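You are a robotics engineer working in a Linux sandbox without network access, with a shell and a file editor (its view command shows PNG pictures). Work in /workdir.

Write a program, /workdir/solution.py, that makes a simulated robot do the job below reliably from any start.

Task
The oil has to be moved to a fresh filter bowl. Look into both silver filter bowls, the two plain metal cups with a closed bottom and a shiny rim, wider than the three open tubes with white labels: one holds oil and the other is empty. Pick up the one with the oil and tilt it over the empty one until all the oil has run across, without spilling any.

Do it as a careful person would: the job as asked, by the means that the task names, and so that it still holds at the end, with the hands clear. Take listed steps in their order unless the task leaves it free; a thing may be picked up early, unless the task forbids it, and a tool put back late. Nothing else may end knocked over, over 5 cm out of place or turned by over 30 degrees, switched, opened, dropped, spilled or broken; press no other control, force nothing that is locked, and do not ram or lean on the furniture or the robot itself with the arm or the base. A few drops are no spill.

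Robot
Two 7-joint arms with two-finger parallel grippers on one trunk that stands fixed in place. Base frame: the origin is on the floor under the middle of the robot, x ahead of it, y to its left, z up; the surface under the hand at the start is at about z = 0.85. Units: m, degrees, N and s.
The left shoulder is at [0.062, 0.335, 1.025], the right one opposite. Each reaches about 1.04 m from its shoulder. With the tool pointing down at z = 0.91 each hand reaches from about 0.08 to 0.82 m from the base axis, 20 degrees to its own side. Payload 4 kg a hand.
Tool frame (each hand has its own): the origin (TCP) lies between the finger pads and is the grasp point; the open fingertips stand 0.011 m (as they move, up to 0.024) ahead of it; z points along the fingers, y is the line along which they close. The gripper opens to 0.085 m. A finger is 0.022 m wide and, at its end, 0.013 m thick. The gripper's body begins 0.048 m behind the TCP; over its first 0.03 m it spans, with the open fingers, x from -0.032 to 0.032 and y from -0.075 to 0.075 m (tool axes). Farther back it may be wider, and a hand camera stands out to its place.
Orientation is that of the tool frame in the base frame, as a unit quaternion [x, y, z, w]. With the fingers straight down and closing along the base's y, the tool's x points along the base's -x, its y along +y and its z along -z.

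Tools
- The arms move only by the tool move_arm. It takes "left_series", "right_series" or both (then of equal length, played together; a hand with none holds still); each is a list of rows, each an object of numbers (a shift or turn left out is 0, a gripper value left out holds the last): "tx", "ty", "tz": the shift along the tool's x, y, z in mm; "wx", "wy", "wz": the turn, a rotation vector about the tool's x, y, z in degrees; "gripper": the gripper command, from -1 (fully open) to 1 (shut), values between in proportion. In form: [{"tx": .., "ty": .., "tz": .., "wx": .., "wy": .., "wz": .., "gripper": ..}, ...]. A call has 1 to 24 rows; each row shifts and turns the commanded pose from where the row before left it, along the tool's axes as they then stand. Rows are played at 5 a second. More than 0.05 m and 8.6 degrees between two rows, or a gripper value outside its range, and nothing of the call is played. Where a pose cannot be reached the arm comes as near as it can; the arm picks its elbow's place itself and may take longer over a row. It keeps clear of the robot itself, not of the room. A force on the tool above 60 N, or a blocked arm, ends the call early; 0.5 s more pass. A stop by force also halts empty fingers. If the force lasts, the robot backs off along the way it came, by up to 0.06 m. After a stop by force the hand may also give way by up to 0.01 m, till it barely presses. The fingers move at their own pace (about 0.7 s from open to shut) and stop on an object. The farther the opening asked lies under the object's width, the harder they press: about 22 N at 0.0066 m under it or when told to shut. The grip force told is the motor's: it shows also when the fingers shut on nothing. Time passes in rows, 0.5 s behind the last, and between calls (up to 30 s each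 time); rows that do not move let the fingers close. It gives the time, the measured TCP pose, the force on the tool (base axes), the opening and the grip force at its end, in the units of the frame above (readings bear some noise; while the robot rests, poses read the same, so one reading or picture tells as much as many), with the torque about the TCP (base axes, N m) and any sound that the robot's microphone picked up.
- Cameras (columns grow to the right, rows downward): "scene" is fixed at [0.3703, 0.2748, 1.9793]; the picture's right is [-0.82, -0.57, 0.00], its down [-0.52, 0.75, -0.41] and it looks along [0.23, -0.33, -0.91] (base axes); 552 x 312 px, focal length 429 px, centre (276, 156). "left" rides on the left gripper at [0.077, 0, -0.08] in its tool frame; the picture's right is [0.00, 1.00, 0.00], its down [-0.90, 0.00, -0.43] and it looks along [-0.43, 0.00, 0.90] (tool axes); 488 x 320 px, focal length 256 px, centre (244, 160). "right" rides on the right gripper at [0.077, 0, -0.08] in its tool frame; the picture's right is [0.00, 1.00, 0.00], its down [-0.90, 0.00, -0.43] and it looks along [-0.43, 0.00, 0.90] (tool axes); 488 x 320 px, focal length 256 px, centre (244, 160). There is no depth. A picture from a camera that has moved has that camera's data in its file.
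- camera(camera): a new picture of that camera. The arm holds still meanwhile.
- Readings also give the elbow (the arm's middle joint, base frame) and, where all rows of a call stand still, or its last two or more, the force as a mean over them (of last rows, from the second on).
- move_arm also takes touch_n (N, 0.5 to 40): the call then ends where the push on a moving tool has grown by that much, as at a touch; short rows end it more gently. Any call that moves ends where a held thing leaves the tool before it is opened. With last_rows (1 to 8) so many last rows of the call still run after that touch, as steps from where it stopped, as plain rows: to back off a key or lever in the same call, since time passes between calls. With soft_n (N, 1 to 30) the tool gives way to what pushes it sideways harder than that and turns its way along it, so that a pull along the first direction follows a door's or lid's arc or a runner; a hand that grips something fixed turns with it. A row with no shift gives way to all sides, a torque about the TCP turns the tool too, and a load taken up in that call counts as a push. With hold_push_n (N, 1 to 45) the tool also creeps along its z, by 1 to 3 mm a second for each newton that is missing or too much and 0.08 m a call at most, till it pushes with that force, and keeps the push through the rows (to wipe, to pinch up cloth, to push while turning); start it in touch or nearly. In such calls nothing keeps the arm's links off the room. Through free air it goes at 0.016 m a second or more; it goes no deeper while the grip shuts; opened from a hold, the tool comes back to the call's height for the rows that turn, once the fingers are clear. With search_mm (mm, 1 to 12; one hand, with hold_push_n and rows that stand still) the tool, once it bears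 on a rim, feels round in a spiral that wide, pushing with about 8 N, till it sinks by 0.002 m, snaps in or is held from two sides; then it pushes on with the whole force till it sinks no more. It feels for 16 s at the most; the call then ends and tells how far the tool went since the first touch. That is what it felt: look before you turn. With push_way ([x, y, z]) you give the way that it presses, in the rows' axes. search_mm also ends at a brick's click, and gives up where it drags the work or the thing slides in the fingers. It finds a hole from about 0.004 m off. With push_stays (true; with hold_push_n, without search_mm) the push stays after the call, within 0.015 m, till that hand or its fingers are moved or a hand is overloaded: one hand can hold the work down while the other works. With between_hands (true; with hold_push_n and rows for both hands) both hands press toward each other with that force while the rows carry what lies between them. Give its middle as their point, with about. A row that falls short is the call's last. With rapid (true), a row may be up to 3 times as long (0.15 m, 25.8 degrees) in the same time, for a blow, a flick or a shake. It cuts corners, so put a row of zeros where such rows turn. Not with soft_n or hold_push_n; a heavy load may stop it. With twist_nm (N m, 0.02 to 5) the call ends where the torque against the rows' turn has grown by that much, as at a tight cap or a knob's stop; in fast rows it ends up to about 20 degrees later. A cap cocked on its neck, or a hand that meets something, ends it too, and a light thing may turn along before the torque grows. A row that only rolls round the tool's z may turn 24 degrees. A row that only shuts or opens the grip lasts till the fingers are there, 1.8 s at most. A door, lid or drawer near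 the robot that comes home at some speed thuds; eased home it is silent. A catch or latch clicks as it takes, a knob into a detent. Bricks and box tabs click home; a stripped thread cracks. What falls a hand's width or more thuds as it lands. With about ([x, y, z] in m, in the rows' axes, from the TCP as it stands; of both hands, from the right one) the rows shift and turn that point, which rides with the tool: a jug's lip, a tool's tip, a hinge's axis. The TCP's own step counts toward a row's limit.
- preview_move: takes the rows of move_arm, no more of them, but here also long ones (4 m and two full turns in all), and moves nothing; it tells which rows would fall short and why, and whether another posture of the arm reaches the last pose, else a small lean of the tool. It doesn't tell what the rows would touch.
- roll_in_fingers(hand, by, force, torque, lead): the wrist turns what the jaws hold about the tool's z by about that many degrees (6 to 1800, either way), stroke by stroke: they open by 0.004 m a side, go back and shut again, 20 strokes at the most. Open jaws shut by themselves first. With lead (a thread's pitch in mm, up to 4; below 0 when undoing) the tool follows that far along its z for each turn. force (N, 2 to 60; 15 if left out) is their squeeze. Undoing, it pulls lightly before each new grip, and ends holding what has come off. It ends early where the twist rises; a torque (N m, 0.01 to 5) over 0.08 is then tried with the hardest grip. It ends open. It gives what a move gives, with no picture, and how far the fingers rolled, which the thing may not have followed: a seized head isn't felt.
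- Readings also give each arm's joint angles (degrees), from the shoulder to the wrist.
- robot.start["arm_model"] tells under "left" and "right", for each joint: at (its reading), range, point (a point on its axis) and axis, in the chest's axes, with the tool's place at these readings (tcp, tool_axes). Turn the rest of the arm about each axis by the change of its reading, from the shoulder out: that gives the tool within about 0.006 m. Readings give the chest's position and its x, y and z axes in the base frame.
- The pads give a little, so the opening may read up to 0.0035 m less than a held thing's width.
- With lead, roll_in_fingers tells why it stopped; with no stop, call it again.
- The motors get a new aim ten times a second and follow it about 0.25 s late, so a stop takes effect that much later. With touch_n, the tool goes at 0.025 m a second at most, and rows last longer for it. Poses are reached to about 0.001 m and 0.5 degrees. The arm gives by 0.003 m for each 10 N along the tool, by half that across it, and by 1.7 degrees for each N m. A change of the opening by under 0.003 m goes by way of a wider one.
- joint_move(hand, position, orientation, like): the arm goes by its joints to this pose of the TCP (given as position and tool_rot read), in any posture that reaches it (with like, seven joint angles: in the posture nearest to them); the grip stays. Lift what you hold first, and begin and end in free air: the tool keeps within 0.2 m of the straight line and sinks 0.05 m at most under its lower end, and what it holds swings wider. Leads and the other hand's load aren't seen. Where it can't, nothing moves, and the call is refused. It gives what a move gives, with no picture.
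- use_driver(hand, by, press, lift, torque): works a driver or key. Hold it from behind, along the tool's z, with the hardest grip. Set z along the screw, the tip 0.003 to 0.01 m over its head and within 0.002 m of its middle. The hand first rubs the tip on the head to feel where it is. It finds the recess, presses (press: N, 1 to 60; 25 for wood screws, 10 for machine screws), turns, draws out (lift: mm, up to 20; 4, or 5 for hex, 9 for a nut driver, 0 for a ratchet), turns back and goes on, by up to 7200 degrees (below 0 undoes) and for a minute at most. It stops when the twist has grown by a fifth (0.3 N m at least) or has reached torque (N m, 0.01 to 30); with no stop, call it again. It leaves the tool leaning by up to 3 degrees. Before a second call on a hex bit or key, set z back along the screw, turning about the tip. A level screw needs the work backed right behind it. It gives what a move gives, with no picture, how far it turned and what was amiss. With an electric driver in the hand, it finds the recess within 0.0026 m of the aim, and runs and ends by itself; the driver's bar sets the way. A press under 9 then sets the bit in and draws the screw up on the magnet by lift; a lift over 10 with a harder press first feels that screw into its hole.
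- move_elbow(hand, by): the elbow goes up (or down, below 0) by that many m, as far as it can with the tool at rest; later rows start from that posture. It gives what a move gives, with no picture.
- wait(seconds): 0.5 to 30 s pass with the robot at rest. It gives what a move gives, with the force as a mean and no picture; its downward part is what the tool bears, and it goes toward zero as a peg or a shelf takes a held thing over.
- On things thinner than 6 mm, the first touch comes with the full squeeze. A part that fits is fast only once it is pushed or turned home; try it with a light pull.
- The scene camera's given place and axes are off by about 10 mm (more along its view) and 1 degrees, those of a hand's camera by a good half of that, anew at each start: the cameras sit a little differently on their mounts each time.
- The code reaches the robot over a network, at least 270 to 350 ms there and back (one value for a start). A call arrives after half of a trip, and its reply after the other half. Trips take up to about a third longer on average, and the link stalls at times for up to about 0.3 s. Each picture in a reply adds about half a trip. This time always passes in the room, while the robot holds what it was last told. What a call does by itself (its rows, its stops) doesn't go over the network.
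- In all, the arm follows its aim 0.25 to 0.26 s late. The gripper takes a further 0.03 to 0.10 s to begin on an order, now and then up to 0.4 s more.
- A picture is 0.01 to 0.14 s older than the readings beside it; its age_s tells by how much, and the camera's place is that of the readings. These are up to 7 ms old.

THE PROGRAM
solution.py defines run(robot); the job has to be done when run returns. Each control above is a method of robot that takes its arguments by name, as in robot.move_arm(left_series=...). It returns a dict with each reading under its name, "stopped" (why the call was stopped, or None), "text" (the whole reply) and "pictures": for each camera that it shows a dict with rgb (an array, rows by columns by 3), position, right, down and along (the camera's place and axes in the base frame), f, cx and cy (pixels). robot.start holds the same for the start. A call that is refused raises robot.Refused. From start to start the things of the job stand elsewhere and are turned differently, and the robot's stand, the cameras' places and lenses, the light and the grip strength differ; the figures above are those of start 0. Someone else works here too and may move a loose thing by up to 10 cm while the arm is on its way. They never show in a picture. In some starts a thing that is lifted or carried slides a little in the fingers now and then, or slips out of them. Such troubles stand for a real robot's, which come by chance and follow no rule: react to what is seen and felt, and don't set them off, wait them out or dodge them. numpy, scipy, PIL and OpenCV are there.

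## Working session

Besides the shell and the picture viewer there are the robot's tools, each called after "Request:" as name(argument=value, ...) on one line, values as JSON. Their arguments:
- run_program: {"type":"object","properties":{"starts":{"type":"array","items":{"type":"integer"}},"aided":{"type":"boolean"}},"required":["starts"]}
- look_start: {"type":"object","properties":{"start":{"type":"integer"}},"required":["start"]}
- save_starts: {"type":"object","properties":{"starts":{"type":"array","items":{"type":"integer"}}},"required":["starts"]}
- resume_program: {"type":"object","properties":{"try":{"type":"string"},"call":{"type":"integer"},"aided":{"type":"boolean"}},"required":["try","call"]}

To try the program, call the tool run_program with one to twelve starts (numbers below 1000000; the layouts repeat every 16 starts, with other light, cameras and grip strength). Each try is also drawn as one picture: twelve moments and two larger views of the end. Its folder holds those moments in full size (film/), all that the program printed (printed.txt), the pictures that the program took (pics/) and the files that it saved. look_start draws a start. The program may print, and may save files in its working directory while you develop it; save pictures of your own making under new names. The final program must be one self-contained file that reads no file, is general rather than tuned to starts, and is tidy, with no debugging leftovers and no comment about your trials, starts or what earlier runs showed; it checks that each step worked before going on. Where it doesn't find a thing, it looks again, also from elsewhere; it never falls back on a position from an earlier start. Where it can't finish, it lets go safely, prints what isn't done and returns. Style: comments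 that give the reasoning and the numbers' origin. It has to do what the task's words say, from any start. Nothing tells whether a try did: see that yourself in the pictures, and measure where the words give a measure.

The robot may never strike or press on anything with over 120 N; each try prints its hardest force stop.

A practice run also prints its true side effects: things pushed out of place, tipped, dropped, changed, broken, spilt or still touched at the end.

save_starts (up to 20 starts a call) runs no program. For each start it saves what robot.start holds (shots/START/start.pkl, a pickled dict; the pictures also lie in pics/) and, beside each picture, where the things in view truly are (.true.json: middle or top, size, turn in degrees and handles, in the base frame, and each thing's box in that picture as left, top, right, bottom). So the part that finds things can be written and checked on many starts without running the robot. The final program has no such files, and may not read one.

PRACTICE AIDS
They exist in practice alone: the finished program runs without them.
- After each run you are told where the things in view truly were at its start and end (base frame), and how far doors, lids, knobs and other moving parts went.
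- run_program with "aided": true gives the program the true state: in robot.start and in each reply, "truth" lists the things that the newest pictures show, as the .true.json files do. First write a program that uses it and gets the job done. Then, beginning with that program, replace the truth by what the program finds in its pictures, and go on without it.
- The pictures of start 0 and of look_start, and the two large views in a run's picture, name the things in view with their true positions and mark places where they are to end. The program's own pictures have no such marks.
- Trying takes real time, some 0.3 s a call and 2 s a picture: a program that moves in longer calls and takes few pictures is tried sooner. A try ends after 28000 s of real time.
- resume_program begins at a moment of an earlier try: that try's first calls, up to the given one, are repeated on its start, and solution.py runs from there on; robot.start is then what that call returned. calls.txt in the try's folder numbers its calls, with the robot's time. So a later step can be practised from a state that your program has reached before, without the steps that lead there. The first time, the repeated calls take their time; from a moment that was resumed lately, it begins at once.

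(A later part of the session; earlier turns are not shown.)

View /workdir/runs/007_start4/film.png

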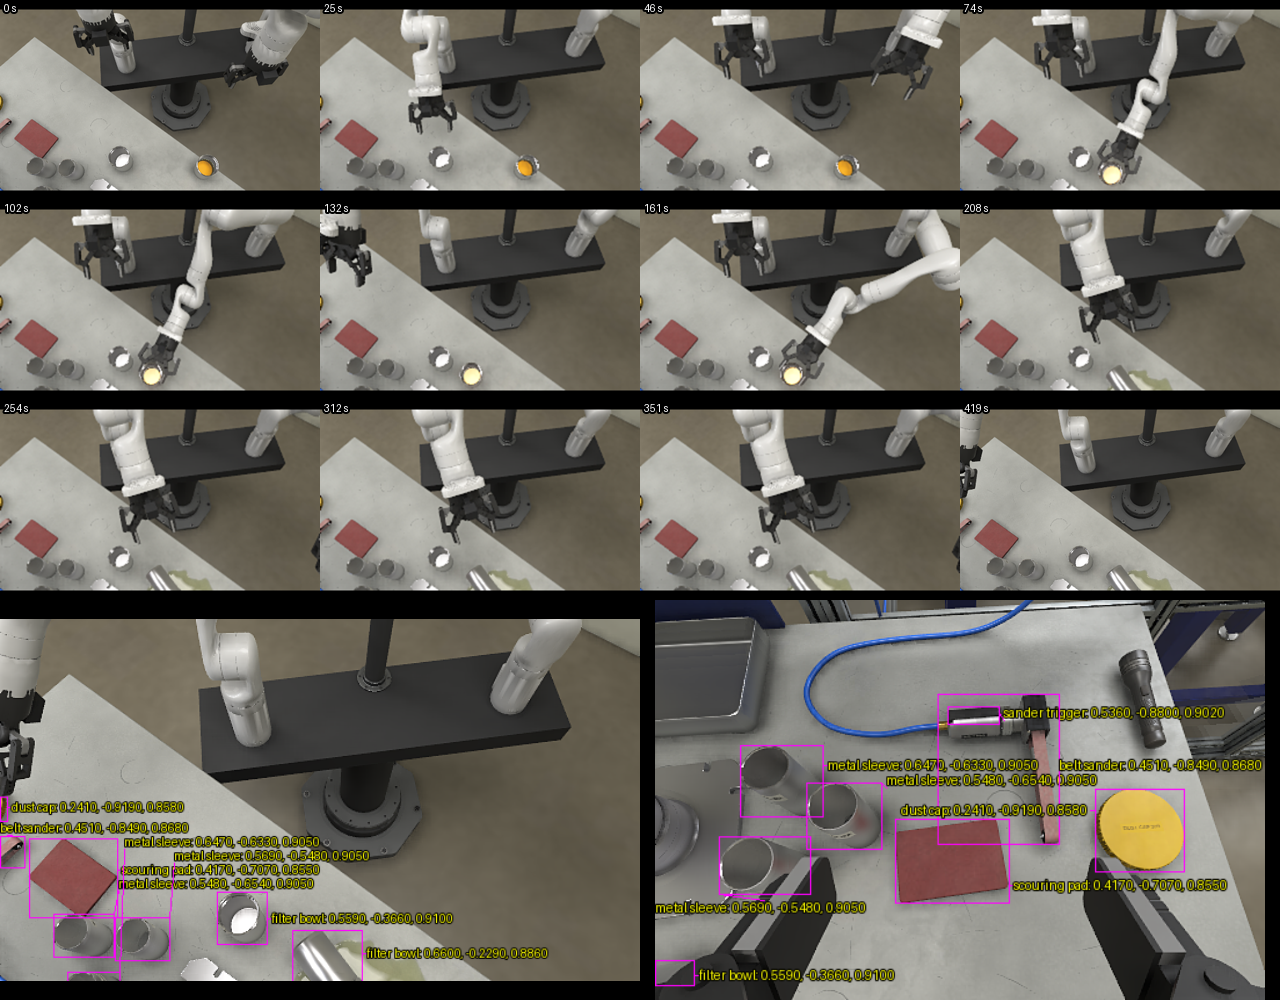

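```bash
cd /workdir && cat dev/p1_vision.py
```

```text
"""Pour the oil from one filter bowl into the other.

The scene camera proposes where bowls may stand; a hand camera looks into each and
tells oil from empty.  One hand takes the oil bowl from the side and tilts it about
its lip over the empty one, while the other hand's camera watches that one.  The bowl
is then put back, and both are looked into again.

Lengths are in m, angles in degrees.  A bowl's place is the middle of its rim.  An
azimuth is the direction in which the fingers point, seen from above, 0 being ahead.
"""
from collections import namedtuple

import cv2
import numpy as np
from scipy import ndimage
from scipy.spatial.transform import Rotation

UP = np.array([0.0, 0.0, 1.0])

# The bowl, measured in close pictures: a flat ring on a collar, and a step inside.
BENCH_Z = 0.85
BOWL_HEIGHT = 0.120
RIM_Z = BENCH_Z + BOWL_HEIGHT
RIM_OUTER, RIM_INNER = 0.0367, 0.0337
STEP_INNER, COLLAR = 0.0316, 0.012
WALL = 0.0345
TUBE_SCALE = 0.8            # the labelled tubes are 0.059 wide, the bowls 0.073


# ---------------------------------------------------------------- geometry

def turn(axis, degrees):
    return Rotation.from_rotvec(np.radians(degrees) * np.asarray(axis, float)).as_matrix()


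def heading(azimuth):
    return np.array([np.cos(np.radians(azimuth)), np.sin(np.radians(azimuth)), 0.0])


def bearing(vector):
    return np.degrees(np.arctan2(vector[1], vector[0]))


def apart(a, b):
    """Distance seen from above."""
    return np.hypot(a[0] - b[0], a[1] - b[1])


def facing(azimuth, pitch=0.0):
    """Tool axes with the camera on top and the fingers pitched below the level."""
    ahead = heading(azimuth)
    right = np.cross(ahead, UP)
    return turn(right, -pitch) @ np.column_stack([UP, right, ahead])


def grid(*axes):
    return np.stack(np.meshgrid(*axes, indexing="ij"), -1).reshape(-1, len(axes))


def span(half, step):
    return np.arange(-round(half / step), round(half / step) + 1) * step


def climb(score, x, spread, rounds=7, batch=96):
    """Maximise score (a batch of parameter rows -> values) by the cross-entropy method."""
    rng = np.random.default_rng(0)
    x, cov = np.array(x, float), np.diag(np.square(spread))
    for _ in range(rounds):
        tries = rng.multivariate_normal(x, cov, batch)
        best = tries[np.argsort(-score(tries))[:batch // 8]]
        cov = 0.25 * cov + 0.75 * (best - x).T @ (best - x) / len(best)
        x = best.mean(0)
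    return x, float(score(x[None])[0])


# ---------------------------------------------------------------- pictures

def edge_field(rgb, blur=0.9):
    """Per pixel: the gradient's direction as a double angle, scaled by a strength of 0 to 1.

    Polished metal is lighter than its background here and darker there, so the sign of
    an edge is dropped.  The logarithm makes it independent of exposure, and the strength
    saturates (half at 4 % a pixel) so that one highlight cannot outvote a faint outline.
    """
    level = cv2.GaussianBlur(np.log(rgb.astype(np.float32) + 40), (0, 0), blur)
    gx = cv2.Sobel(level, cv2.CV_32F, 1, 0) * (blur / 8)
    gy = cv2.Sobel(level, cv2.CV_32F, 0, 1) * (blur / 8)
    xx, yy, xy = (gx * gx).mean(2), (gy * gy).mean(2), (gx * gy).mean(2)
    size = np.sqrt(xx + yy) + 1e-6
    return np.dstack([xx - yy, 2 * xy]) / (size * (size + 0.04))[..., None]


def sample(image, pixels):
    """Bilinear values at an array of pixel positions; zero outside the image."""
    flat = pixels.reshape(-1, 2).astype(np.float32)
    rows = np.pad(flat, ((0, -len(flat) % 1024), (0, 0))).reshape(-1, 1024, 2)
    values = cv2.remap(image, rows, None, cv2.INTER_LINEAR)
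    return values.reshape(rows.shape[0] * 1024, -1)[:len(flat)].reshape(*pixels.shape[:-1], -1)


class View:
    """A picture with its camera's geometry."""

    def __init__(self, picture):
        self.rgb = np.asarray(picture["rgb"])
        self.origin = np.array(picture["position"], float)
        self.axes = np.array([picture["right"], picture["down"], picture["along"]], float)
        self.f = float(picture["f"])
        self.centre = np.array([picture["cx"], picture["cy"]]) - 0.5
        self.edges = edge_field(self.rgb)
        self.clear = np.zeros(self.rgb.shape[:2], np.float32)   # 0 where the hand is in the way
        self.clear[2:-2, 2:-2] = 1.0

    def remount(self, mount):
        """Correct the camera by a shift along its own axes and a roll about its view."""
        self.origin = self.origin + mount[:3] @ self.axes
        self.axes = self.axes @ turn(self.axes[2], mount[3]).T

    def depth(self, points):
        return (points - self.origin) @ self.axes[2]

    def project(self, points):
        local = (points - self.origin) @ self.axes.T
        return self.f * local[..., :2] / np.maximum(local[..., 2:], 1e-3) + self.centre

    def hide(self, points):
        """Mark the convex body with these corners as blocking the view."""
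        pixels = np.clip(self.project(points), -3000, 3000).astype(np.int32)
        cv2.fillConvexPoly(self.clear, cv2.convexHull(pixels), 0.0)

    def sees(self, points):
        return sample(self.clear, self.project(points))[..., 0] > 0.99

    def matcher(self, slack=0.0):
        """A function of outline points and tangents: how well an edge runs along each (-1 to 1).

        With slack (pixels) the edges are spread, so that a coarse grid cannot step over them.
        """
        edges = cv2.GaussianBlur(self.edges, (0, 0), slack) if slack else self.edges

        def match(points, tangents):
            pixels = self.project(points)
            du, dv = np.moveaxis(self.project(points + 1e-3 * tangents) - pixels, -1, 0)
            a, b = np.moveaxis(sample(edges, pixels), -1, 0)
            return -(a * (du * du - dv * dv) + b * 2 * du * dv) / (du * du + dv * dv + 1e-12)
        return match


def ring(count):
    """Unit vectors to points on a level circle, and its tangents there."""
    angle = np.arange(count) * 2 * np.pi / count
    radial = np.column_stack([np.cos(angle), np.sin(angle), 0 * angle])
    return radial, np.cross(UP, radial)


def rim_outline(eye, count=48):
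    """Points and tangents of the rim's edges that show from eye (both from the rim's middle).

    These are the flat ring's two edges, and the inner step where it shows through the mouth.
    """
    radial, tangent = ring(count)
    points, tangents = [RIM_OUTER * radial, RIM_INNER * radial], [tangent, tangent]
    step = STEP_INNER * radial - COLLAR * UP
    in_mouth = step + (eye - step) * COLLAR / (max(eye[2], 0.0) + COLLAR)
    shows = np.hypot(in_mouth[:, 0], in_mouth[:, 1]) < STEP_INNER - 0.001
    return np.vstack(points + [step[shows]]), np.vstack(tangents + [tangent[shows]])


def wall_outline(eye):
    """Points and tangents of the two sides and the foot of a standing bowl, as seen from eye."""
    reach = np.hypot(eye[0], eye[1])
    if reach < 2 * WALL:
        return np.zeros((0, 3)), np.zeros((0, 3))
    half = np.degrees(np.arccos(WALL / reach))
    drops = np.linspace(0.025, BOWL_HEIGHT - 0.015, 10)
    sides = [WALL * heading(bearing(eye) + s * half) - d * UP for s in (-1, 1) for d in drops]
    foot = [heading(bearing(eye) + a) for a in np.linspace(-0.7, 0.7, 10) * half]
    points = np.vstack([sides, (WALL - 0.001) * np.array(foot) - (BOWL_HEIGHT - 0.002) * UP])
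    return points, np.vstack([np.tile(UP, (len(sides), 1)), np.cross(UP, foot)])


def ring_peaks(view, middle, half, count):
    """Places within half of middle where something like a rim shows.

    Redrawn on the level plane of the rims, each rim is a true circle of known radius, so
    one convolution tries all places.
    """
    cell = 0.0015
    offsets = span(half + RIM_OUTER, cell)
    plane = middle + grid(offsets, offsets, [0.0]).reshape(len(offsets), -1, 3)
    pixels = view.project(plane)
    per_cell = view.f * cell / max(view.depth(middle), 0.1)
    source = cv2.GaussianBlur(view.rgb, (0, 0), max(0.4 * per_cell, 0.01))
    shown = sample(view.clear, pixels)[..., 0] > 0.99
    shown = ndimage.binary_erosion(shown, iterations=3).astype(np.float32)
    edges = edge_field(sample(source, pixels), max(1.0, 0.7 / per_cell)) * shown[..., None]

    rows, columns = np.meshgrid(*[span(RIM_OUTER + 0.003, cell)] * 2, indexing="ij")
    band = np.exp(-0.5 * ((np.hypot(rows, columns) - (RIM_OUTER + RIM_INNER) / 2) / 0.0015) ** 2)
    band /= band.sum()
    angle = 2 * np.arctan2(rows, columns)

    def spread(image, kernel):
        return cv2.filter2D(image, -1, kernel, borderType=cv2.BORDER_CONSTANT)

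    votes = spread(edges[..., 0], band * np.cos(angle)) + spread(edges[..., 1], band * np.sin(angle))
    votes /= np.maximum(spread(shown, band), 0.75)
    peaks = (votes == ndimage.maximum_filter(votes, 11)) & (votes > 0.1)
    return plane[peaks][np.argsort(-votes[peaks])[:count]]


def find_bowls(view, middle, half, count=24):
    """(score, place) of whatever looks like a standing bowl near middle, best first.

    A whole ring counts for more than a strong arc, so its three weakest eighths are added
    again; the wall under it tells a rim from a foot or a flat round thing.
    """
    match = view.matcher()
    radial, tangent = ring(48)
    radii = np.linspace(RIM_INNER, RIM_OUTER, 3)[:, None, None, None]
    shifts = grid(span(0.003, 0.001), span(0.003, 0.001), [0.0])[:, None]
    found = []
    for peak in ring_peaks(view, middle, half, count):
        shown = view.sees(peak + RIM_OUTER * radial)
        rims = match(peak + shifts + radii * radial, tangent)
        rims = (rims.max(0) + rims.mean(0)) / 2 * shown
        best = rims.sum(1).argmax()
        place, rim = peak + shifts[best, 0], rims[best]
        score = rim.sum() / max(shown.sum(), 40) + 0.5 * np.sort(rim.reshape(8, 6).mean(1))[:3].mean()
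        points, tangents = wall_outline(view.origin - place)
        if len(points):
            walls = match(place + points + shifts / 3, tangents) * view.sees(place + points)
            score += 0.3 * walls.mean(1).max()
        found.append((float(score), place))
    distinct = []
    for score, place in sorted(found, key=lambda item: -item[0]):
        if all(apart(place, other) > 2 * RIM_OUTER for _, other in distinct):
            distinct.append((score, place))
    return distinct


def fit_rim(view, guess, slack=0.003):
    """The rim within slack of guess and at its height: its place and its support by edges."""
    points, tangents = rim_outline(view.origin - guess, 64)
    shown = view.sees(guess + points)
    if shown.mean() < 0.2:
        return guess, 0.0
    points, tangents = guess + points[shown], tangents[shown]

    def score(match):
        return lambda shifts: match(points + shifts[:, None], tangents).mean(-1)

    shifts = grid(span(slack, 0.001), span(slack, 0.001), [0.0])
    coarse = score(view.matcher(0.0004 * view.f / view.depth(guess)))
    shift, support = climb(score(view.matcher()), shifts[coarse(shifts).argmax()],
                           [0.0007, 0.0007, 0.0], rounds=4, batch=48)
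    return guess + shift, support


def rim_scale(view, place):
    """The size of the ring at place that fits best, as a multiple of a bowl's rim."""
    points, tangents = rim_outline(view.origin - place)
    shown = view.sees(place + points)
    match = view.matcher()
    shifts = grid(span(0.008, 0.001), span(0.008, 0.001), [0.0])[:, None]
    scales = np.arange(0.74, 1.25, 0.02)
    fits = [match(place + shifts + scale * points[shown], tangents[shown]).mean(-1).max() for scale in scales]
    return scales[np.argmax(fits)]


def oil_share(view, place):
    """The share of the bowl's mouth that is amber, next to the bare metal of its collar."""
    radial, _ = ring(48)
    level = np.log(view.rgb.astype(np.float32) + 20)
    amber = (level[..., 0] + level[..., 1]) / 2 - level[..., 2]
    metal = sample(amber, view.project(place + RIM_INNER * radial))
    radii = STEP_INNER * np.sqrt(np.linspace(0.02, 0.95, 16))[:, None, None]
    mouth = sample(amber, view.project(place + radii * radial))
    return float((mouth > np.median(metal) + 0.2).mean())


def pad_outline():
    """Points and tangents of the edges of the two open finger pads, in the tool frame."""
    top, bottom, tip, root = 0.0103, -0.0103, 0.0107, -0.0256
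    face, grey, back = 0.0425, 0.0450, 0.0501      # the rubber face, and the grey plate behind it
    lines = [((top, grey, tip), (top, back, tip), 6), ((top, grey, root), (top, back, root), 6),
             ((top, grey, root), (top, grey, tip), 10), ((top, back, root), (top, back, tip), 10),
             ((bottom + 0.002, face, tip), (top - 0.002, face, tip), 8),
             ((bottom, face, root + 0.012), (bottom, face, tip - 0.002), 8)]
    points, tangents = [], []
    for mirror in ([1, 1, 1], [1, -1, 1]):
        for start, end, count in lines:
            start, end = np.multiply(start, mirror), np.multiply(end, mirror)
            points += [start + (end - start) * (i + 0.5) / count for i in range(count)]
            tangents += [(end - start) / np.linalg.norm(end - start)] * count
    return np.array(points), np.array(tangents)


def fit_mount(view, position, axes):
    """How the hand camera really sits (see View.remount), from where it shows the open fingers.

    The shift is several mm, as much as the gap beside the bowl.  The lean is left out: half a
    degree, so about 1 mm at the distance from the fingers at which the bowls are measured.
    """
    points, tangents = pad_outline()
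    points, tangents = position + points @ axes.T, tangents @ axes.T
    swing = np.radians(np.cross(view.axes[2], points - view.origin))

    def score(match):
        return lambda m: match(points - (m[:, None, :3] @ view.axes) - m[:, None, 3:] * swing, tangents).mean(-1)

    mounts = grid(span(0.015, 0.0015), span(0.015, 0.0015), span(0.024, 0.003), [0.0])
    start = mounts[score(view.matcher(1.5))(mounts).argmax()]
    return climb(score(view.matcher()), start, [0.001, 0.001, 0.002, 0.4])


Grip = namedtuple("Grip", "rim pitch")
Grip.__doc__ = """How the bowl sits in the hand: its rim in the tool frame, and the tool's pitch when it is upright."""


def fit_grip(view, position, axes, guess):
    """The grip as the hand's own camera shows it, and its support by edges.

    The pads centre the bowl along the tool's y, so it can only slide along x and z and
    swing about y.
    """
    def bowl_axes(pitch):       # in the tool frame: level ahead, level left, up
        c, s = np.cos(np.radians(pitch)), np.sin(np.radians(pitch))
        zero = 0 * c
        return np.stack([np.stack([s, zero, c], -1), np.stack([zero, zero - 1, zero], -1),
                         np.stack([c, zero, -s], -1)], -2)

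    eye = bowl_axes(guess.pitch) @ ((view.origin - position) @ axes - guess.rim)
    points, tangents = rim_outline(eye, 64)

    def score(match):
        def of(grips):
            turned = bowl_axes(grips[:, 3]) @ axes.T
            rims = position + grips[:, None, :3] @ axes.T
            return match(rims + points @ turned, tangents @ turned).mean(-1)
        return of

    grips = np.append(guess.rim, guess.pitch) + grid(span(0.024, 0.002), [0.0], span(0.02, 0.002), span(20, 4.0))
    starts = grips[np.argsort(-score(view.matcher(2.5))(grips))[[0, 3]]]
    fits = [climb(score(view.matcher()), start, [0.001, 0.0007, 0.001, 2.0])
            for start in (*starts, np.append(guess.rim, guess.pitch))]
    best, support = max(fits, key=lambda fit: fit[1])
    return Grip(best[:3], best[3]), support
```

```bash
cd /workdir && cat dev/p2_job.py
```

```text
# ---------------------------------------------------------------- arms

WRIST = 0.31                    # from the wrist's bend to the TCP (arm model)
WRIST_REACH = (0.27, 0.727)     # from the shoulder: 0.24 to 0.735 by the arm model, less a margin
FINGER_GAP = 0.0854             # fully open


class Disturbed(Exception):
    """A step did not come out as planned; the job can be taken up again from a fresh look."""


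class Unfinished(Exception):
    """The job cannot be finished."""


class Arm:
    """One arm with its gripper and camera.  A pose is a TCP position and a matrix of tool axes."""

    def __init__(self, robot, name, readings):
        self.robot, self.name, self.readings = robot, name, readings
        self.outward = 1 if name == "left" else -1
        chest = np.array(readings["chest axes"]).T
        self.shoulder = readings["chest position"] + chest @ robot.start["arm_model"][name]["point"][1]
        self.upturned = False           # whether the camera has been rolled to the top yet
        self.mount = np.zeros(4)
        self.finger_edges = []

    def reading(self, key):
        return self.readings[f"{self.name}_{key}"]

    @property
    def pose(self):
        return np.array(self.reading("position")), Rotation.from_quat(self.reading("tool_rot")).as_matrix()

    def azimuth_to(self, place):
        return bearing(place - self.shoulder)

    def reaches(self, pose):
        position, axes = pose
        return WRIST_REACH[0] < np.linalg.norm(position - WRIST * axes[:, 2] - self.shoulder) < WRIST_REACH[1]

    def play(self, rows, **options):
        reply = self.robot.move_arm(**{f"{self.name}_series": rows}, **options)
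        self.readings.update(reply)
        return reply["stopped"]

    def glide(self, path, speed=0.2, spin=35.0, **options):
        """Go through the poses of path, easing in and out, at up to speed (m/s) and spin (degrees/s).

        Returns why the robot stopped on the way, or None.
        """
        poses = [self.pose, *path]
        turns = [Rotation.from_matrix(a[1].T @ b[1]).as_rotvec() for a, b in zip(poses, poses[1:])]
        lengths = [5 * max(np.linalg.norm(b[0] - a[0]) / speed, np.degrees(np.linalg.norm(w)) / spin, 1e-6)
                   for a, b, w in zip(poses, poses[1:], turns)]     # in rows, which play at 5 a second
        marks = np.append(0.0, np.cumsum(lengths))

        def pose_at(mark):
            i = min(np.searchsorted(marks, mark, side="right"), len(lengths)) - 1
            part = (mark - marks[i]) / lengths[i]
            return (poses[i][0] + part * (poses[i + 1][0] - poses[i][0]),
                    poses[i][1] @ Rotation.from_rotvec(part * turns[i]).as_matrix())

        calls = int(np.ceil(marks[-1] / 22))    # a call takes 24 rows; easing costs two
        count = int(np.ceil(marks[-1] / calls)) + 2
        pace = np.minimum(3, np.minimum(np.arange(1, count + 1), np.arange(count, 0, -1)))
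        position, axes = poses[0]
        for call in range(calls):
            rows = []
            for mark in (call + np.cumsum(pace) / pace.sum()) * marks[-1] / calls:
                next_position, next_axes = pose_at(mark)
                step = [*1000 * (next_position - position) @ axes,
                        *Rotation.from_matrix(axes.T @ next_axes).as_rotvec(degrees=True)]
                rows.append(dict(zip(("tx", "ty", "tz", "wx", "wy", "wz"), map(float, step))))
                position, axes = next_position, next_axes
            stopped = self.play(rows, **options)
            if stopped:
                return stopped
        return None

    def miss(self, pose):
        """How far the tool is from pose; a degree counts as 2 mm, as it does at the bowl's foot."""
        position, axes = self.pose
        angle = np.degrees(Rotation.from_matrix(axes.T @ pose[1]).magnitude())
        return max(np.linalg.norm(position - pose[0]), 0.002 * angle)

    def go(self, path, within=0.008, **pace):
        """Glide along path and make sure of having arrived."""
        for poses in (path, path[-1:]):
            stopped = self.glide(poses, **pace)
            if stopped:
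                raise Disturbed(f"the {self.name} arm stopped: {stopped}")
            if self.miss(path[-1]) < within:
                return
        if self.miss(path[-1]) > 2 * within:
            raise Disturbed(f"the {self.name} arm fell short by {self.miss(path[-1]):.3f} m")

    def park(self):
        """Wait high up and off to the arm's own side, with the camera on top."""
        azimuth = 35 * self.outward
        position = self.shoulder + 0.38 * heading(azimuth)
        position[2] = HIGH + 0.05
        axes = facing(azimuth, 55)
        if self.upturned:
            self.go([self.risen(), (position, axes)], within=0.03)
            return
        # Elbow up and the last joint in mid range, which leaves it free to pour either way.
        like = [-35.0, -15.0, 0.0, 105.0, 0.0, 55.0, 0.0]
        self.readings.update(self.robot.joint_move(
            hand=self.name, position=position.tolist(),
            orientation=Rotation.from_matrix(axes).as_quat().tolist(), like=like))
        self.upturned = True

    def risen(self):
        """The present pose lifted clear of all that stands on the bench, drawn in if need be."""
        position, axes = self.pose
        position[2] = max(position[2], HIGH)
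        axes = facing(bearing(axes[:, 2]), LOOK_PITCH)
        return self.drawn_in((position, axes))

    def drawn_in(self, pose):
        position, axes = pose
        inward = -heading(self.azimuth_to(position))
        for _ in range(60):
            if self.reaches((position, axes)):
                break
            position = position + 0.005 * inward
        return position, axes

    def look_pose(self, place, height):
        """A pose at that height from which the camera looks down into a bowl at place.

        The stand-off keeps the bowl clear of the fingers in the picture, and the hand at least
        0.3 m from its shoulder.
        """
        azimuth = self.azimuth_to(place)
        back = min(0.07 + 0.8 * (height - LOW), apart(place, self.shoulder) - 0.3)
        position = place - max(back, 0.05) * heading(azimuth)
        position[2] = height
        return self.drawn_in((position, facing(azimuth, LOOK_PITCH)))

    def look(self):
        """A picture of this hand's camera, with its mount corrected and the fingers masked."""
        view = View(self.robot.camera(camera=self.name)["pictures"][self.name])
        position, axes = self.pose
        half = self.reading("gripper_width") / 2
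        if 2 * half > FINGER_GAP - 0.002 and len(self.finger_edges) < 4:
            # The fingers stay put in the picture while the background changes, so average them.
            self.finger_edges.append(view.edges)
            view.edges = np.mean(self.finger_edges, axis=0)
            self.mount, _ = fit_mount(view, position, axes)
            view.edges = self.finger_edges[-1]
        view.remount(self.mount)
        for side in (-1, 1):
            for width, length in ((0.016, (-0.03, 0.018)), (0.04, (-0.06, -0.02))):
                corners = grid([-0.014, 0.014], side * np.array([half - 0.001, half + width]), length)
                view.hide(position + corners @ axes.T)
        return view

    def open(self):
        self.play([{"gripper": -1.0}])

    def shut(self):
        self.play([{"gripper": 1.0}])

    def holds_bowl(self):
        """Shut on a bowl, the opening reads 0.072."""
        return 0.064 < self.reading("gripper_width") < 0.078 and self.reading("grasp_force") > 5

    def load(self, seconds=1.5):
        """The weight that the hand bears, in N."""
        self.readings.update(self.robot.wait(seconds=seconds))
        return -self.reading("mean force")[2]


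# ---------------------------------------------------------------- planning

HIGH = BENCH_Z + 0.36           # the tallest thing near the bowls, the filter housing, is 0.29
LOW = RIM_Z + 0.09              # close look, once it is sure that a bowl is below
LOOK_PITCH = 45.0               # the camera then looks 70 degrees down

# Gripped 0.045 under the rim: above the centre of mass, the whole rim in the camera's view, and
# the wrist clear of the bench.  More than 10 degrees of pitch would bring the palm to the wall.
GRIP_PITCH = 10.0
PLANNED_GRIP = Grip(np.array([0.045, 0.0, 0.003]) @ facing(0.0).T @ facing(0.0, GRIP_PITCH), GRIP_PITCH)
STAND_OFF, STAND_ABOVE = 0.075, 0.04    # the last look before the grasp
LIFT = 0.045                            # clears the flat things on the bench, and is a short fall

STATION = 0.125                 # between the bowls' axes when the tilt begins
READY_TILT, LAST_TILT = 45.0, 125.0     # half full, the bowl begins to run at about 62 degrees
LIP_SHORT = 0.013               # the lip stays this far before the middle: the stream leaps about as far
LIP_GAP = 0.023                 # from the held wall to the other rim: the finger's 0.013, and 0.01 spare

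Plan = namedtuple("Plan", "arm grasp_azimuth pour_azimuth side")


def tool_pose(grip, rim, azimuth, tip=np.eye(3)):
    """The tool pose that puts the held bowl's rim at rim, upright or turned by tip."""
    axes = tip @ facing(azimuth, grip.pitch)
    return rim - axes @ grip.rim, axes


def pour_pose(grip, target, azimuth, side, tilt):
    """The tool pose at this tilt toward the bowl at target; side is 1 to pour to the right.

    Up to READY_TILT the lip travels in over the target's mouth.  From there on it only sinks,
    as far as lets the lower finger pass the target's rim.
    """
    toward = side * heading(azimuth - 90)
    angle = np.radians(np.clip(tilt, READY_TILT, 90))
    height = (LIP_GAP + (RIM_OUTER - LIP_SHORT) * np.cos(angle)) / np.sin(angle)
    height = np.interp(tilt, [0, READY_TILT], [LIFT, height])
    short = np.interp(tilt, [0, READY_TILT], [STATION - RIM_OUTER, LIP_SHORT])
    tip = turn(heading(azimuth), side * tilt)
    lip = target - short * toward + height * UP
    return tool_pose(grip, lip - RIM_OUTER * tip @ toward, azimuth, tip)


def station(target, azimuth, side):
    return target - side * STATION * heading(azimuth - 90)


def hand_gap(held, azimuth, other, sweep=0.0):
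    """Seen from above, the gap between a bowl at other and the hand with a bowl at held.

    sweep lengthens the hand backward, for the way in and out.
    """
    offset = other - held
    ahead, aside = offset @ heading(azimuth), abs(offset @ heading(azimuth - 90))
    # Fingers, knuckles and wrist as boxes: rear end, front end, half width.
    boxes = ((-0.03, 0.02, 0.056), (-0.12, -0.03, 0.075), (-0.40, -0.12, 0.05))
    gaps = [np.hypot(max(rear - sweep - ahead, ahead - front, 0), max(aside - half, 0))
            for rear, front, half in boxes]
    return min(*gaps, apart(held, other) - RIM_OUTER) - RIM_OUTER


def carry_gap(start, start_azimuth, end, end_azimuth, other):
    return min(hand_gap(start + part * (end - start), start_azimuth + part * (end_azimuth - start_azimuth), other)
               for part in np.linspace(0, 1, 12))


def choose_grasp(arm, source, target):
    """(cost, azimuth) of the best side grasp: near the arm's own line, and clear of the target."""
    options = []
    for swing in span(60, 5.0):
        azimuth = arm.azimuth_to(source) + swing
        gap = hand_gap(source, azimuth, target, STAND_OFF)
        if gap > 0.005 and all(arm.reaches(tool_pose(PLANNED_GRIP, source + lift * UP, azimuth)) for lift in (0, LIFT)):
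            options.append((abs(swing) + 2000 * max(0.05 - gap, 0), azimuth))
    return min(options, default=None)


def choose_pour(arm, grip, start, start_azimuth, target):
    """(cost, azimuth, side) of the best pour.

    Best is to come straight from start: both ends of that line are on the bench, so the bowl
    is never carried over the floor, nor in among the things behind.
    """
    options = []
    for side in (1, -1):
        for swing in span(40, 5.0):
            azimuth = arm.azimuth_to(target) + swing
            if not all(arm.reaches(pour_pose(grip, target, azimuth, side, tilt)) for tilt in (0, 60, LAST_TILT)):
                continue
            askew = abs((azimuth - 90 * side - bearing(target - start) + 180) % 360 - 180)
            gap = carry_gap(start, start_azimuth, station(target, azimuth, side), azimuth, target)
            options.append((askew + swing ** 2 / 40 + 4000 * max(0.015 - gap, 0), azimuth, side))
    return min(options, default=None)


# ---------------------------------------------------------------- the job

Bowl = namedtuple("Bowl", "place oil")

WORK_MIDDLE, WORK_HALF = np.array([0.65, 0.0, RIM_Z]), 0.6     # all that the arms can reach ahead
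MOVED = 0.13            # someone may move a bowl by 0.1; the scene camera is off by a few cm
SURE_RIM = 0.3
SURE_GRIP = 0.3
HAS_OIL = 0.08


class Job:
    def __init__(self, robot):
        self.robot = robot
        readings = dict(robot.start)
        self.arms = [Arm(robot, name, readings) for name in ("left", "right")]
        self.source = self.target = None    # the bowls' places as last seen
        self.poured = False                 # once oil has run, colour no longer tells which is which
        self.holder = self.grip = None      # the arm that holds the bowl, and how
        self.azimuth = None                 # of the hand at the bowl, while it is down there
        self.pouring = None                 # (azimuth, side, tilt) while the bowl is tilted

    def other(self, arm):
        return self.arms[1 - self.arms.index(arm)]

    # ----- finding the bowls

    def hover(self, arm, place):
        """Bring arm's camera high over place, parking the other arm if it is in the way."""
        pose = arm.look_pose(place, HIGH)
        other = self.other(arm)
        parts = np.linspace(0, 1, 12)[:, None]
        mine = np.vstack([arm.shoulder + parts * (pose[0] - arm.shoulder), arm.pose[0] + parts * (pose[0] - arm.pose[0])])
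        theirs = other.shoulder + parts * (other.pose[0] - other.shoulder)
        if min(apart(a, b) for a in mine for b in theirs) < 0.2:
            other.park()
        arm.go([arm.risen(), pose], within=0.02)

    def spot(self, view, place, within=MOVED):
        """The places of all bowls within that distance of place in a hand's picture, nearest first."""
        places = []
        for score, guess in find_bowls(view, place, within, 8)[:4]:
            fitted, support = fit_rim(view, guess)
            if support > SURE_RIM and apart(fitted, place) < within and abs(rim_scale(view, fitted) - 1) < 0.09:
                places.append(fitted)
        return sorted(places, key=lambda found: apart(found, place))

    def look_into(self, arm, place, known=()):
        """Find a bowl near place, other than the known ones, and look into it.  None if there is none."""
        def new(view):
            return [p for p in self.spot(view, place) if all(apart(p, k) > 0.06 for k in known)]

        self.hover(arm, place)
        places = new(arm.look())
        for _ in range(3):
            if not places:
                return None
            place = places[0]
            arm.go([arm.look_pose(place, LOW)])
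            view = arm.look()
            places = new(view)
            if places and apart(places[0], place) < 0.02:
                return Bowl(places[0], oil_share(view, places[0]))
        return None

    def nearer_arm(self, place):
        return min(self.arms, key=lambda arm: apart(arm.shoulder, place))

    def leads(self):
        """Places worth a look: where the bowls were, what the scene camera shows, then a sweep by hand."""
        yield from (place for place in (self.target, self.source) if place is not None)
        scene = View(self.robot.camera(camera="scene")["pictures"]["scene"])
        yield from (place for _, place in find_bowls(scene, WORK_MIDDLE, WORK_HALF)[:4])
        for x, y in ((0.5, -0.25), (0.75, -0.2), (0.9, 0.15), (0.6, 0.15), (0.6, 0.5), (0.5, -0.6)):
            middle = np.array([x, y, RIM_Z])
            arm = self.nearer_arm(middle)
            self.hover(arm, middle)
            yield from self.spot(arm.look(), middle, 0.3)

    def survey(self):
        """Look into both bowls, and set source and target.  Returns the oil that shows in each."""
        bowls = []
        for lead in self.leads():
            known = [bowl.place for bowl in bowls]
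            arm = self.nearer_arm(lead)
            if not 0.3 < apart(lead, arm.shoulder) < 1.15 or any(apart(lead, k) < 0.06 for k in known):
                continue
            bowl = self.look_into(arm, lead, known)
            if bowl:
                bowls.append(bowl)
            if len(bowls) == 2:
                break
        else:
            raise Disturbed(f"{len(bowls)} of the two bowls found")
        if self.poured:
            bowls.sort(key=lambda bowl: apart(bowl.place, self.source) - apart(bowl.place, self.target))
        else:
            bowls.sort(key=lambda bowl: -bowl.oil)
            if not bowls[0].oil > HAS_OIL > bowls[1].oil:
                raise Disturbed("the bowls do not show as one with oil and one empty")
        self.source, self.target = bowls[0].place, bowls[1].place
        return bowls[0].oil, bowls[1].oil

    # ----- picking up

    def choose_arm(self):
        options = []
        for arm in self.arms:
            grasp = choose_grasp(arm, self.source, self.target)
            pour = grasp and choose_pour(arm, PLANNED_GRIP, self.source, grasp[1], self.target)
            if pour:
                # Pouring away from its own side leaves the other arm a free view of the target.
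                options.append((grasp[0] + pour[0] + 60 * (pour[2] != arm.outward), arm))
        if not options:
            raise Disturbed("no arm can both grasp the oil bowl and tilt it over the other")
        return min(options, key=lambda option: option[0])[1]

    def watch_target(self, watcher):
        """Follow the target in the picture of the arm that hovers over it."""
        view = watcher.look()
        taken = self.source if self.holder is None else self.held_rim()
        places = [place for place in self.spot(view, self.target) if apart(place, taken) > 0.06]
        if not places:
            raise Disturbed("the bowl to be filled is not where it was")
        if apart(places[0], self.target) > 0.008:   # less is this far view's own error
            self.target = places[0]

    def pick_up(self, arm):
        watcher = self.other(arm)
        if apart(arm.pose[0], self.source) > 0.15:
            self.hover(arm, self.source)
        self.hover(watcher, self.target)
        arm.go([arm.look_pose(self.source, LOW)])
        self.watch_target(watcher)
        places = [p for p in self.spot(arm.look(), self.source) if apart(p, self.target) > 0.06]
        if not places:
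            raise Disturbed("the oil bowl is not where it was")
        self.source = places[0]
        grasp = choose_grasp(arm, self.source, self.target)
        if grasp is None:
            raise Disturbed("the oil bowl cannot be grasped where it stands")

        # Down to just before the bowl, and measure it once more from there.
        azimuth = self.azimuth = grasp[1]
        before = self.source - STAND_OFF * heading(azimuth)
        arm.go([arm.drawn_in(tool_pose(PLANNED_GRIP, before + 0.11 * UP, azimuth)),
                tool_pose(PLANNED_GRIP, before + STAND_ABOVE * UP, azimuth)], speed=0.1)
        place, support = fit_rim(arm.look(), self.source, 0.008)
        if support < SURE_RIM:
            raise Disturbed("the oil bowl moved while the hand came down")
        self.source = place
        arm.go([tool_pose(PLANNED_GRIP, place - 0.055 * heading(azimuth), azimuth),
                tool_pose(PLANNED_GRIP, place, azimuth)], within=0.002, speed=0.05)
        arm.shut()
        self.holder, self.grip = arm, PLANNED_GRIP
        self.check_grip()
        self.source = np.append(self.held_rim()[:2], RIM_Z)

        arm.go([tool_pose(self.grip, self.source + LIFT * UP, azimuth)], speed=0.05)
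        self.check_grip()

    def held_rim(self):
        position, axes = self.holder.pose
        return position + axes @ self.grip.rim

    def check_grip(self):
        """Measure how the bowl sits in the fingers now.  Returns the picture, with the bowl masked."""
        arm = self.holder
        if not arm.holds_bowl():
            raise Disturbed("the bowl is not in the fingers")
        view = arm.look()
        position, axes = arm.pose
        grip, support = fit_grip(view, position, axes, self.grip)
        if support < SURE_GRIP:
            raise Disturbed("the bowl does not show in the fingers as it should")
        if np.linalg.norm(grip.rim - self.grip.rim) > 0.0015 or abs(grip.pitch - self.grip.pitch) > 2.5:
            self.grip = grip
        upright = axes @ facing(0.0, self.grip.pitch).T
        radial, _ = ring(24)
        hull = np.vstack([(RIM_OUTER + 0.002) * radial + height * UP for height in (0.001, -0.05)])
        view.hide(self.held_rim() + hull @ upright.T)
        return view

    # ----- pouring

    def carry(self, end, azimuth):
        """Carry the upright bowl to above end, low unless the target is in the way."""
        arm, start = self.holder, self.held_rim()
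        lift = LIFT if carry_gap(start, self.azimuth, end, azimuth, self.target) > 0.008 else BOWL_HEIGHT + 0.03
        start[2] = RIM_Z
        path = [tool_pose(self.grip, start + part * (end - start) + lift * UP, self.azimuth + part * (azimuth - self.azimuth))
                for part in np.linspace(0, 1, 6)]
        self.azimuth = azimuth
        arm.go(path + [tool_pose(self.grip, end + LIFT * UP, azimuth)], speed=0.08, spin=15.0)

    def bring_to_target(self):
        """Carry the bowl to beside the target.  Returns the side to pour to."""
        arm = self.holder
        for _ in range(6):
            self.watch_target(self.other(arm))
            here = np.append(self.held_rim()[:2], RIM_Z)
            pour = choose_pour(arm, self.grip, here, self.azimuth, self.target)
            if pour is None:
                raise Disturbed("the bowl to be filled is out of reach")
            _, azimuth, side = pour
            end = station(self.target, azimuth, side)
            way = apart(here, end)
            if way < 0.015 and abs(azimuth - self.azimuth) < 7:
                return side
            # From afar, halt where even a target moved toward us is not met, and look again.
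            part = 1.0 if way < 0.16 else 1 - 0.11 / way
            self.carry(here + part * (end - here), self.azimuth + part * (azimuth - self.azimuth))
            self.check_grip()
        raise Disturbed("the bowl to be filled does not stay put")

    def tilt_to(self, tilt, spin):
        azimuth, side, start = self.pouring
        tilts = np.linspace(start, tilt, int(abs(tilt - start) / 4) + 2)
        self.pouring = azimuth, side, max(start, tilt)
        self.holder.go([pour_pose(self.grip, self.target, azimuth, side, t) for t in tilts],
                       within=0.003, speed=0.05, spin=spin)
        self.pouring = azimuth, side, tilt

    def check_aim(self):
        """Measure the grip and the target's rim, both in one picture of the pouring hand."""
        place, support = fit_rim(self.check_grip(), self.target, 0.012)
        if support < SURE_RIM:
            raise Disturbed("the bowl to be filled is not under the lip")
        if apart(place, self.target) > 0.0015:
            self.target = place

    def pour(self, side):
        arm = self.holder
        self.pouring = self.azimuth, side, 0.0
        self.tilt_to(READY_TILT, 15.0)
        full = arm.load()
        # Slowly while the oil runs (it is out at 90 degrees), so that the stream stays thin and short.
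        for tilt, spin in ((55, 6.0), (66, 4.0), (77, 4.0), (88, 4.0), (102, 6.0), (LAST_TILT, 10.0)):
            self.check_aim()
            self.poured = True
            self.tilt_to(tilt, spin)
        empty = arm.load(5.0)       # and the film on the wall has time to drain
        print(f"poured {full - empty:.1f} N of oil")
        self.check_aim()
        self.tilt_back()

    def tilt_back(self):
        if self.pouring[2] > READY_TILT:
            self.tilt_to(READY_TILT, 20.0)
        self.tilt_to(0.0, 20.0)
        self.pouring = None

    # ----- putting down

    def put_back(self, azimuth):
        self.check_grip()
        if hand_gap(self.source, azimuth, self.target, STAND_OFF) > 0.005:
            self.carry(self.source, azimuth)
        self.check_grip()
        self.set_down()

    def set_down(self):
        """Lower the upright bowl till the bench takes it, and let go."""
        arm = self.holder
        self.source = np.append(self.held_rim()[:2], RIM_Z)
        arm.glide([tool_pose(self.grip, self.source + 0.012 * UP, self.azimuth)], speed=0.05, spin=15.0)
        # The bowl weighs 2.3 N empty, so a change of 4 N means that it stands.
        arm.glide([tool_pose(self.grip, self.source - 0.012 * UP, self.azimuth)], speed=0.015, touch_n=4.0)
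        self.let_go()

    def let_go(self):
        arm, self.holder = self.holder, None
        arm.open()
        self.back_off(arm)

    def back_off(self, arm):
        """Straight back till the fingers are clear of the bowl, then up."""
        position, axes = arm.pose
        back = position - STAND_OFF * heading(self.azimuth)
        self.azimuth = None
        arm.glide([(back, axes), (np.append(back[:2], LOW), axes)], speed=0.08)

    def recover(self):
        """After a disturbance: get the bowl onto the bench and the hand away from it."""
        if self.holder is not None and self.holder.holds_bowl():
            if self.pouring:
                self.tilt_back()
            self.set_down()
        elif self.holder is not None:
            self.pouring = None
            self.let_go()
        elif self.azimuth is not None:
            self.back_off(min(self.arms, key=lambda arm: arm.pose[0][2]))

    # ----- all of it

    def do(self):
        for arm in self.arms:
            arm.park()
        trouble = None
        for _ in range(7):
            try:
                in_source, in_target = self.survey()
                if self.poured and in_source < HAS_OIL:
                    if in_target < HAS_OIL:
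                        raise Unfinished("no oil shows in either bowl")
                    return
                self.pick_up(self.choose_arm())
                azimuth = self.azimuth
                self.pour(self.bring_to_target())
                self.put_back(azimuth)
            except Disturbed as error:
                trouble = error
                print(f"looking again: {error}")
                self.recover()
        raise Unfinished(str(trouble or "oil is left in the first bowl"))


def run(robot):
    job = Job(robot)
    try:
        job.do()
        print("done: the oil is in the fresh bowl, and the emptied bowl is back on the bench")
    except (Unfinished, Disturbed, robot.Refused) as error:
        print(f"not done: {error}")
    for arm in job.arms:
        arm.glide([arm.risen()])
```

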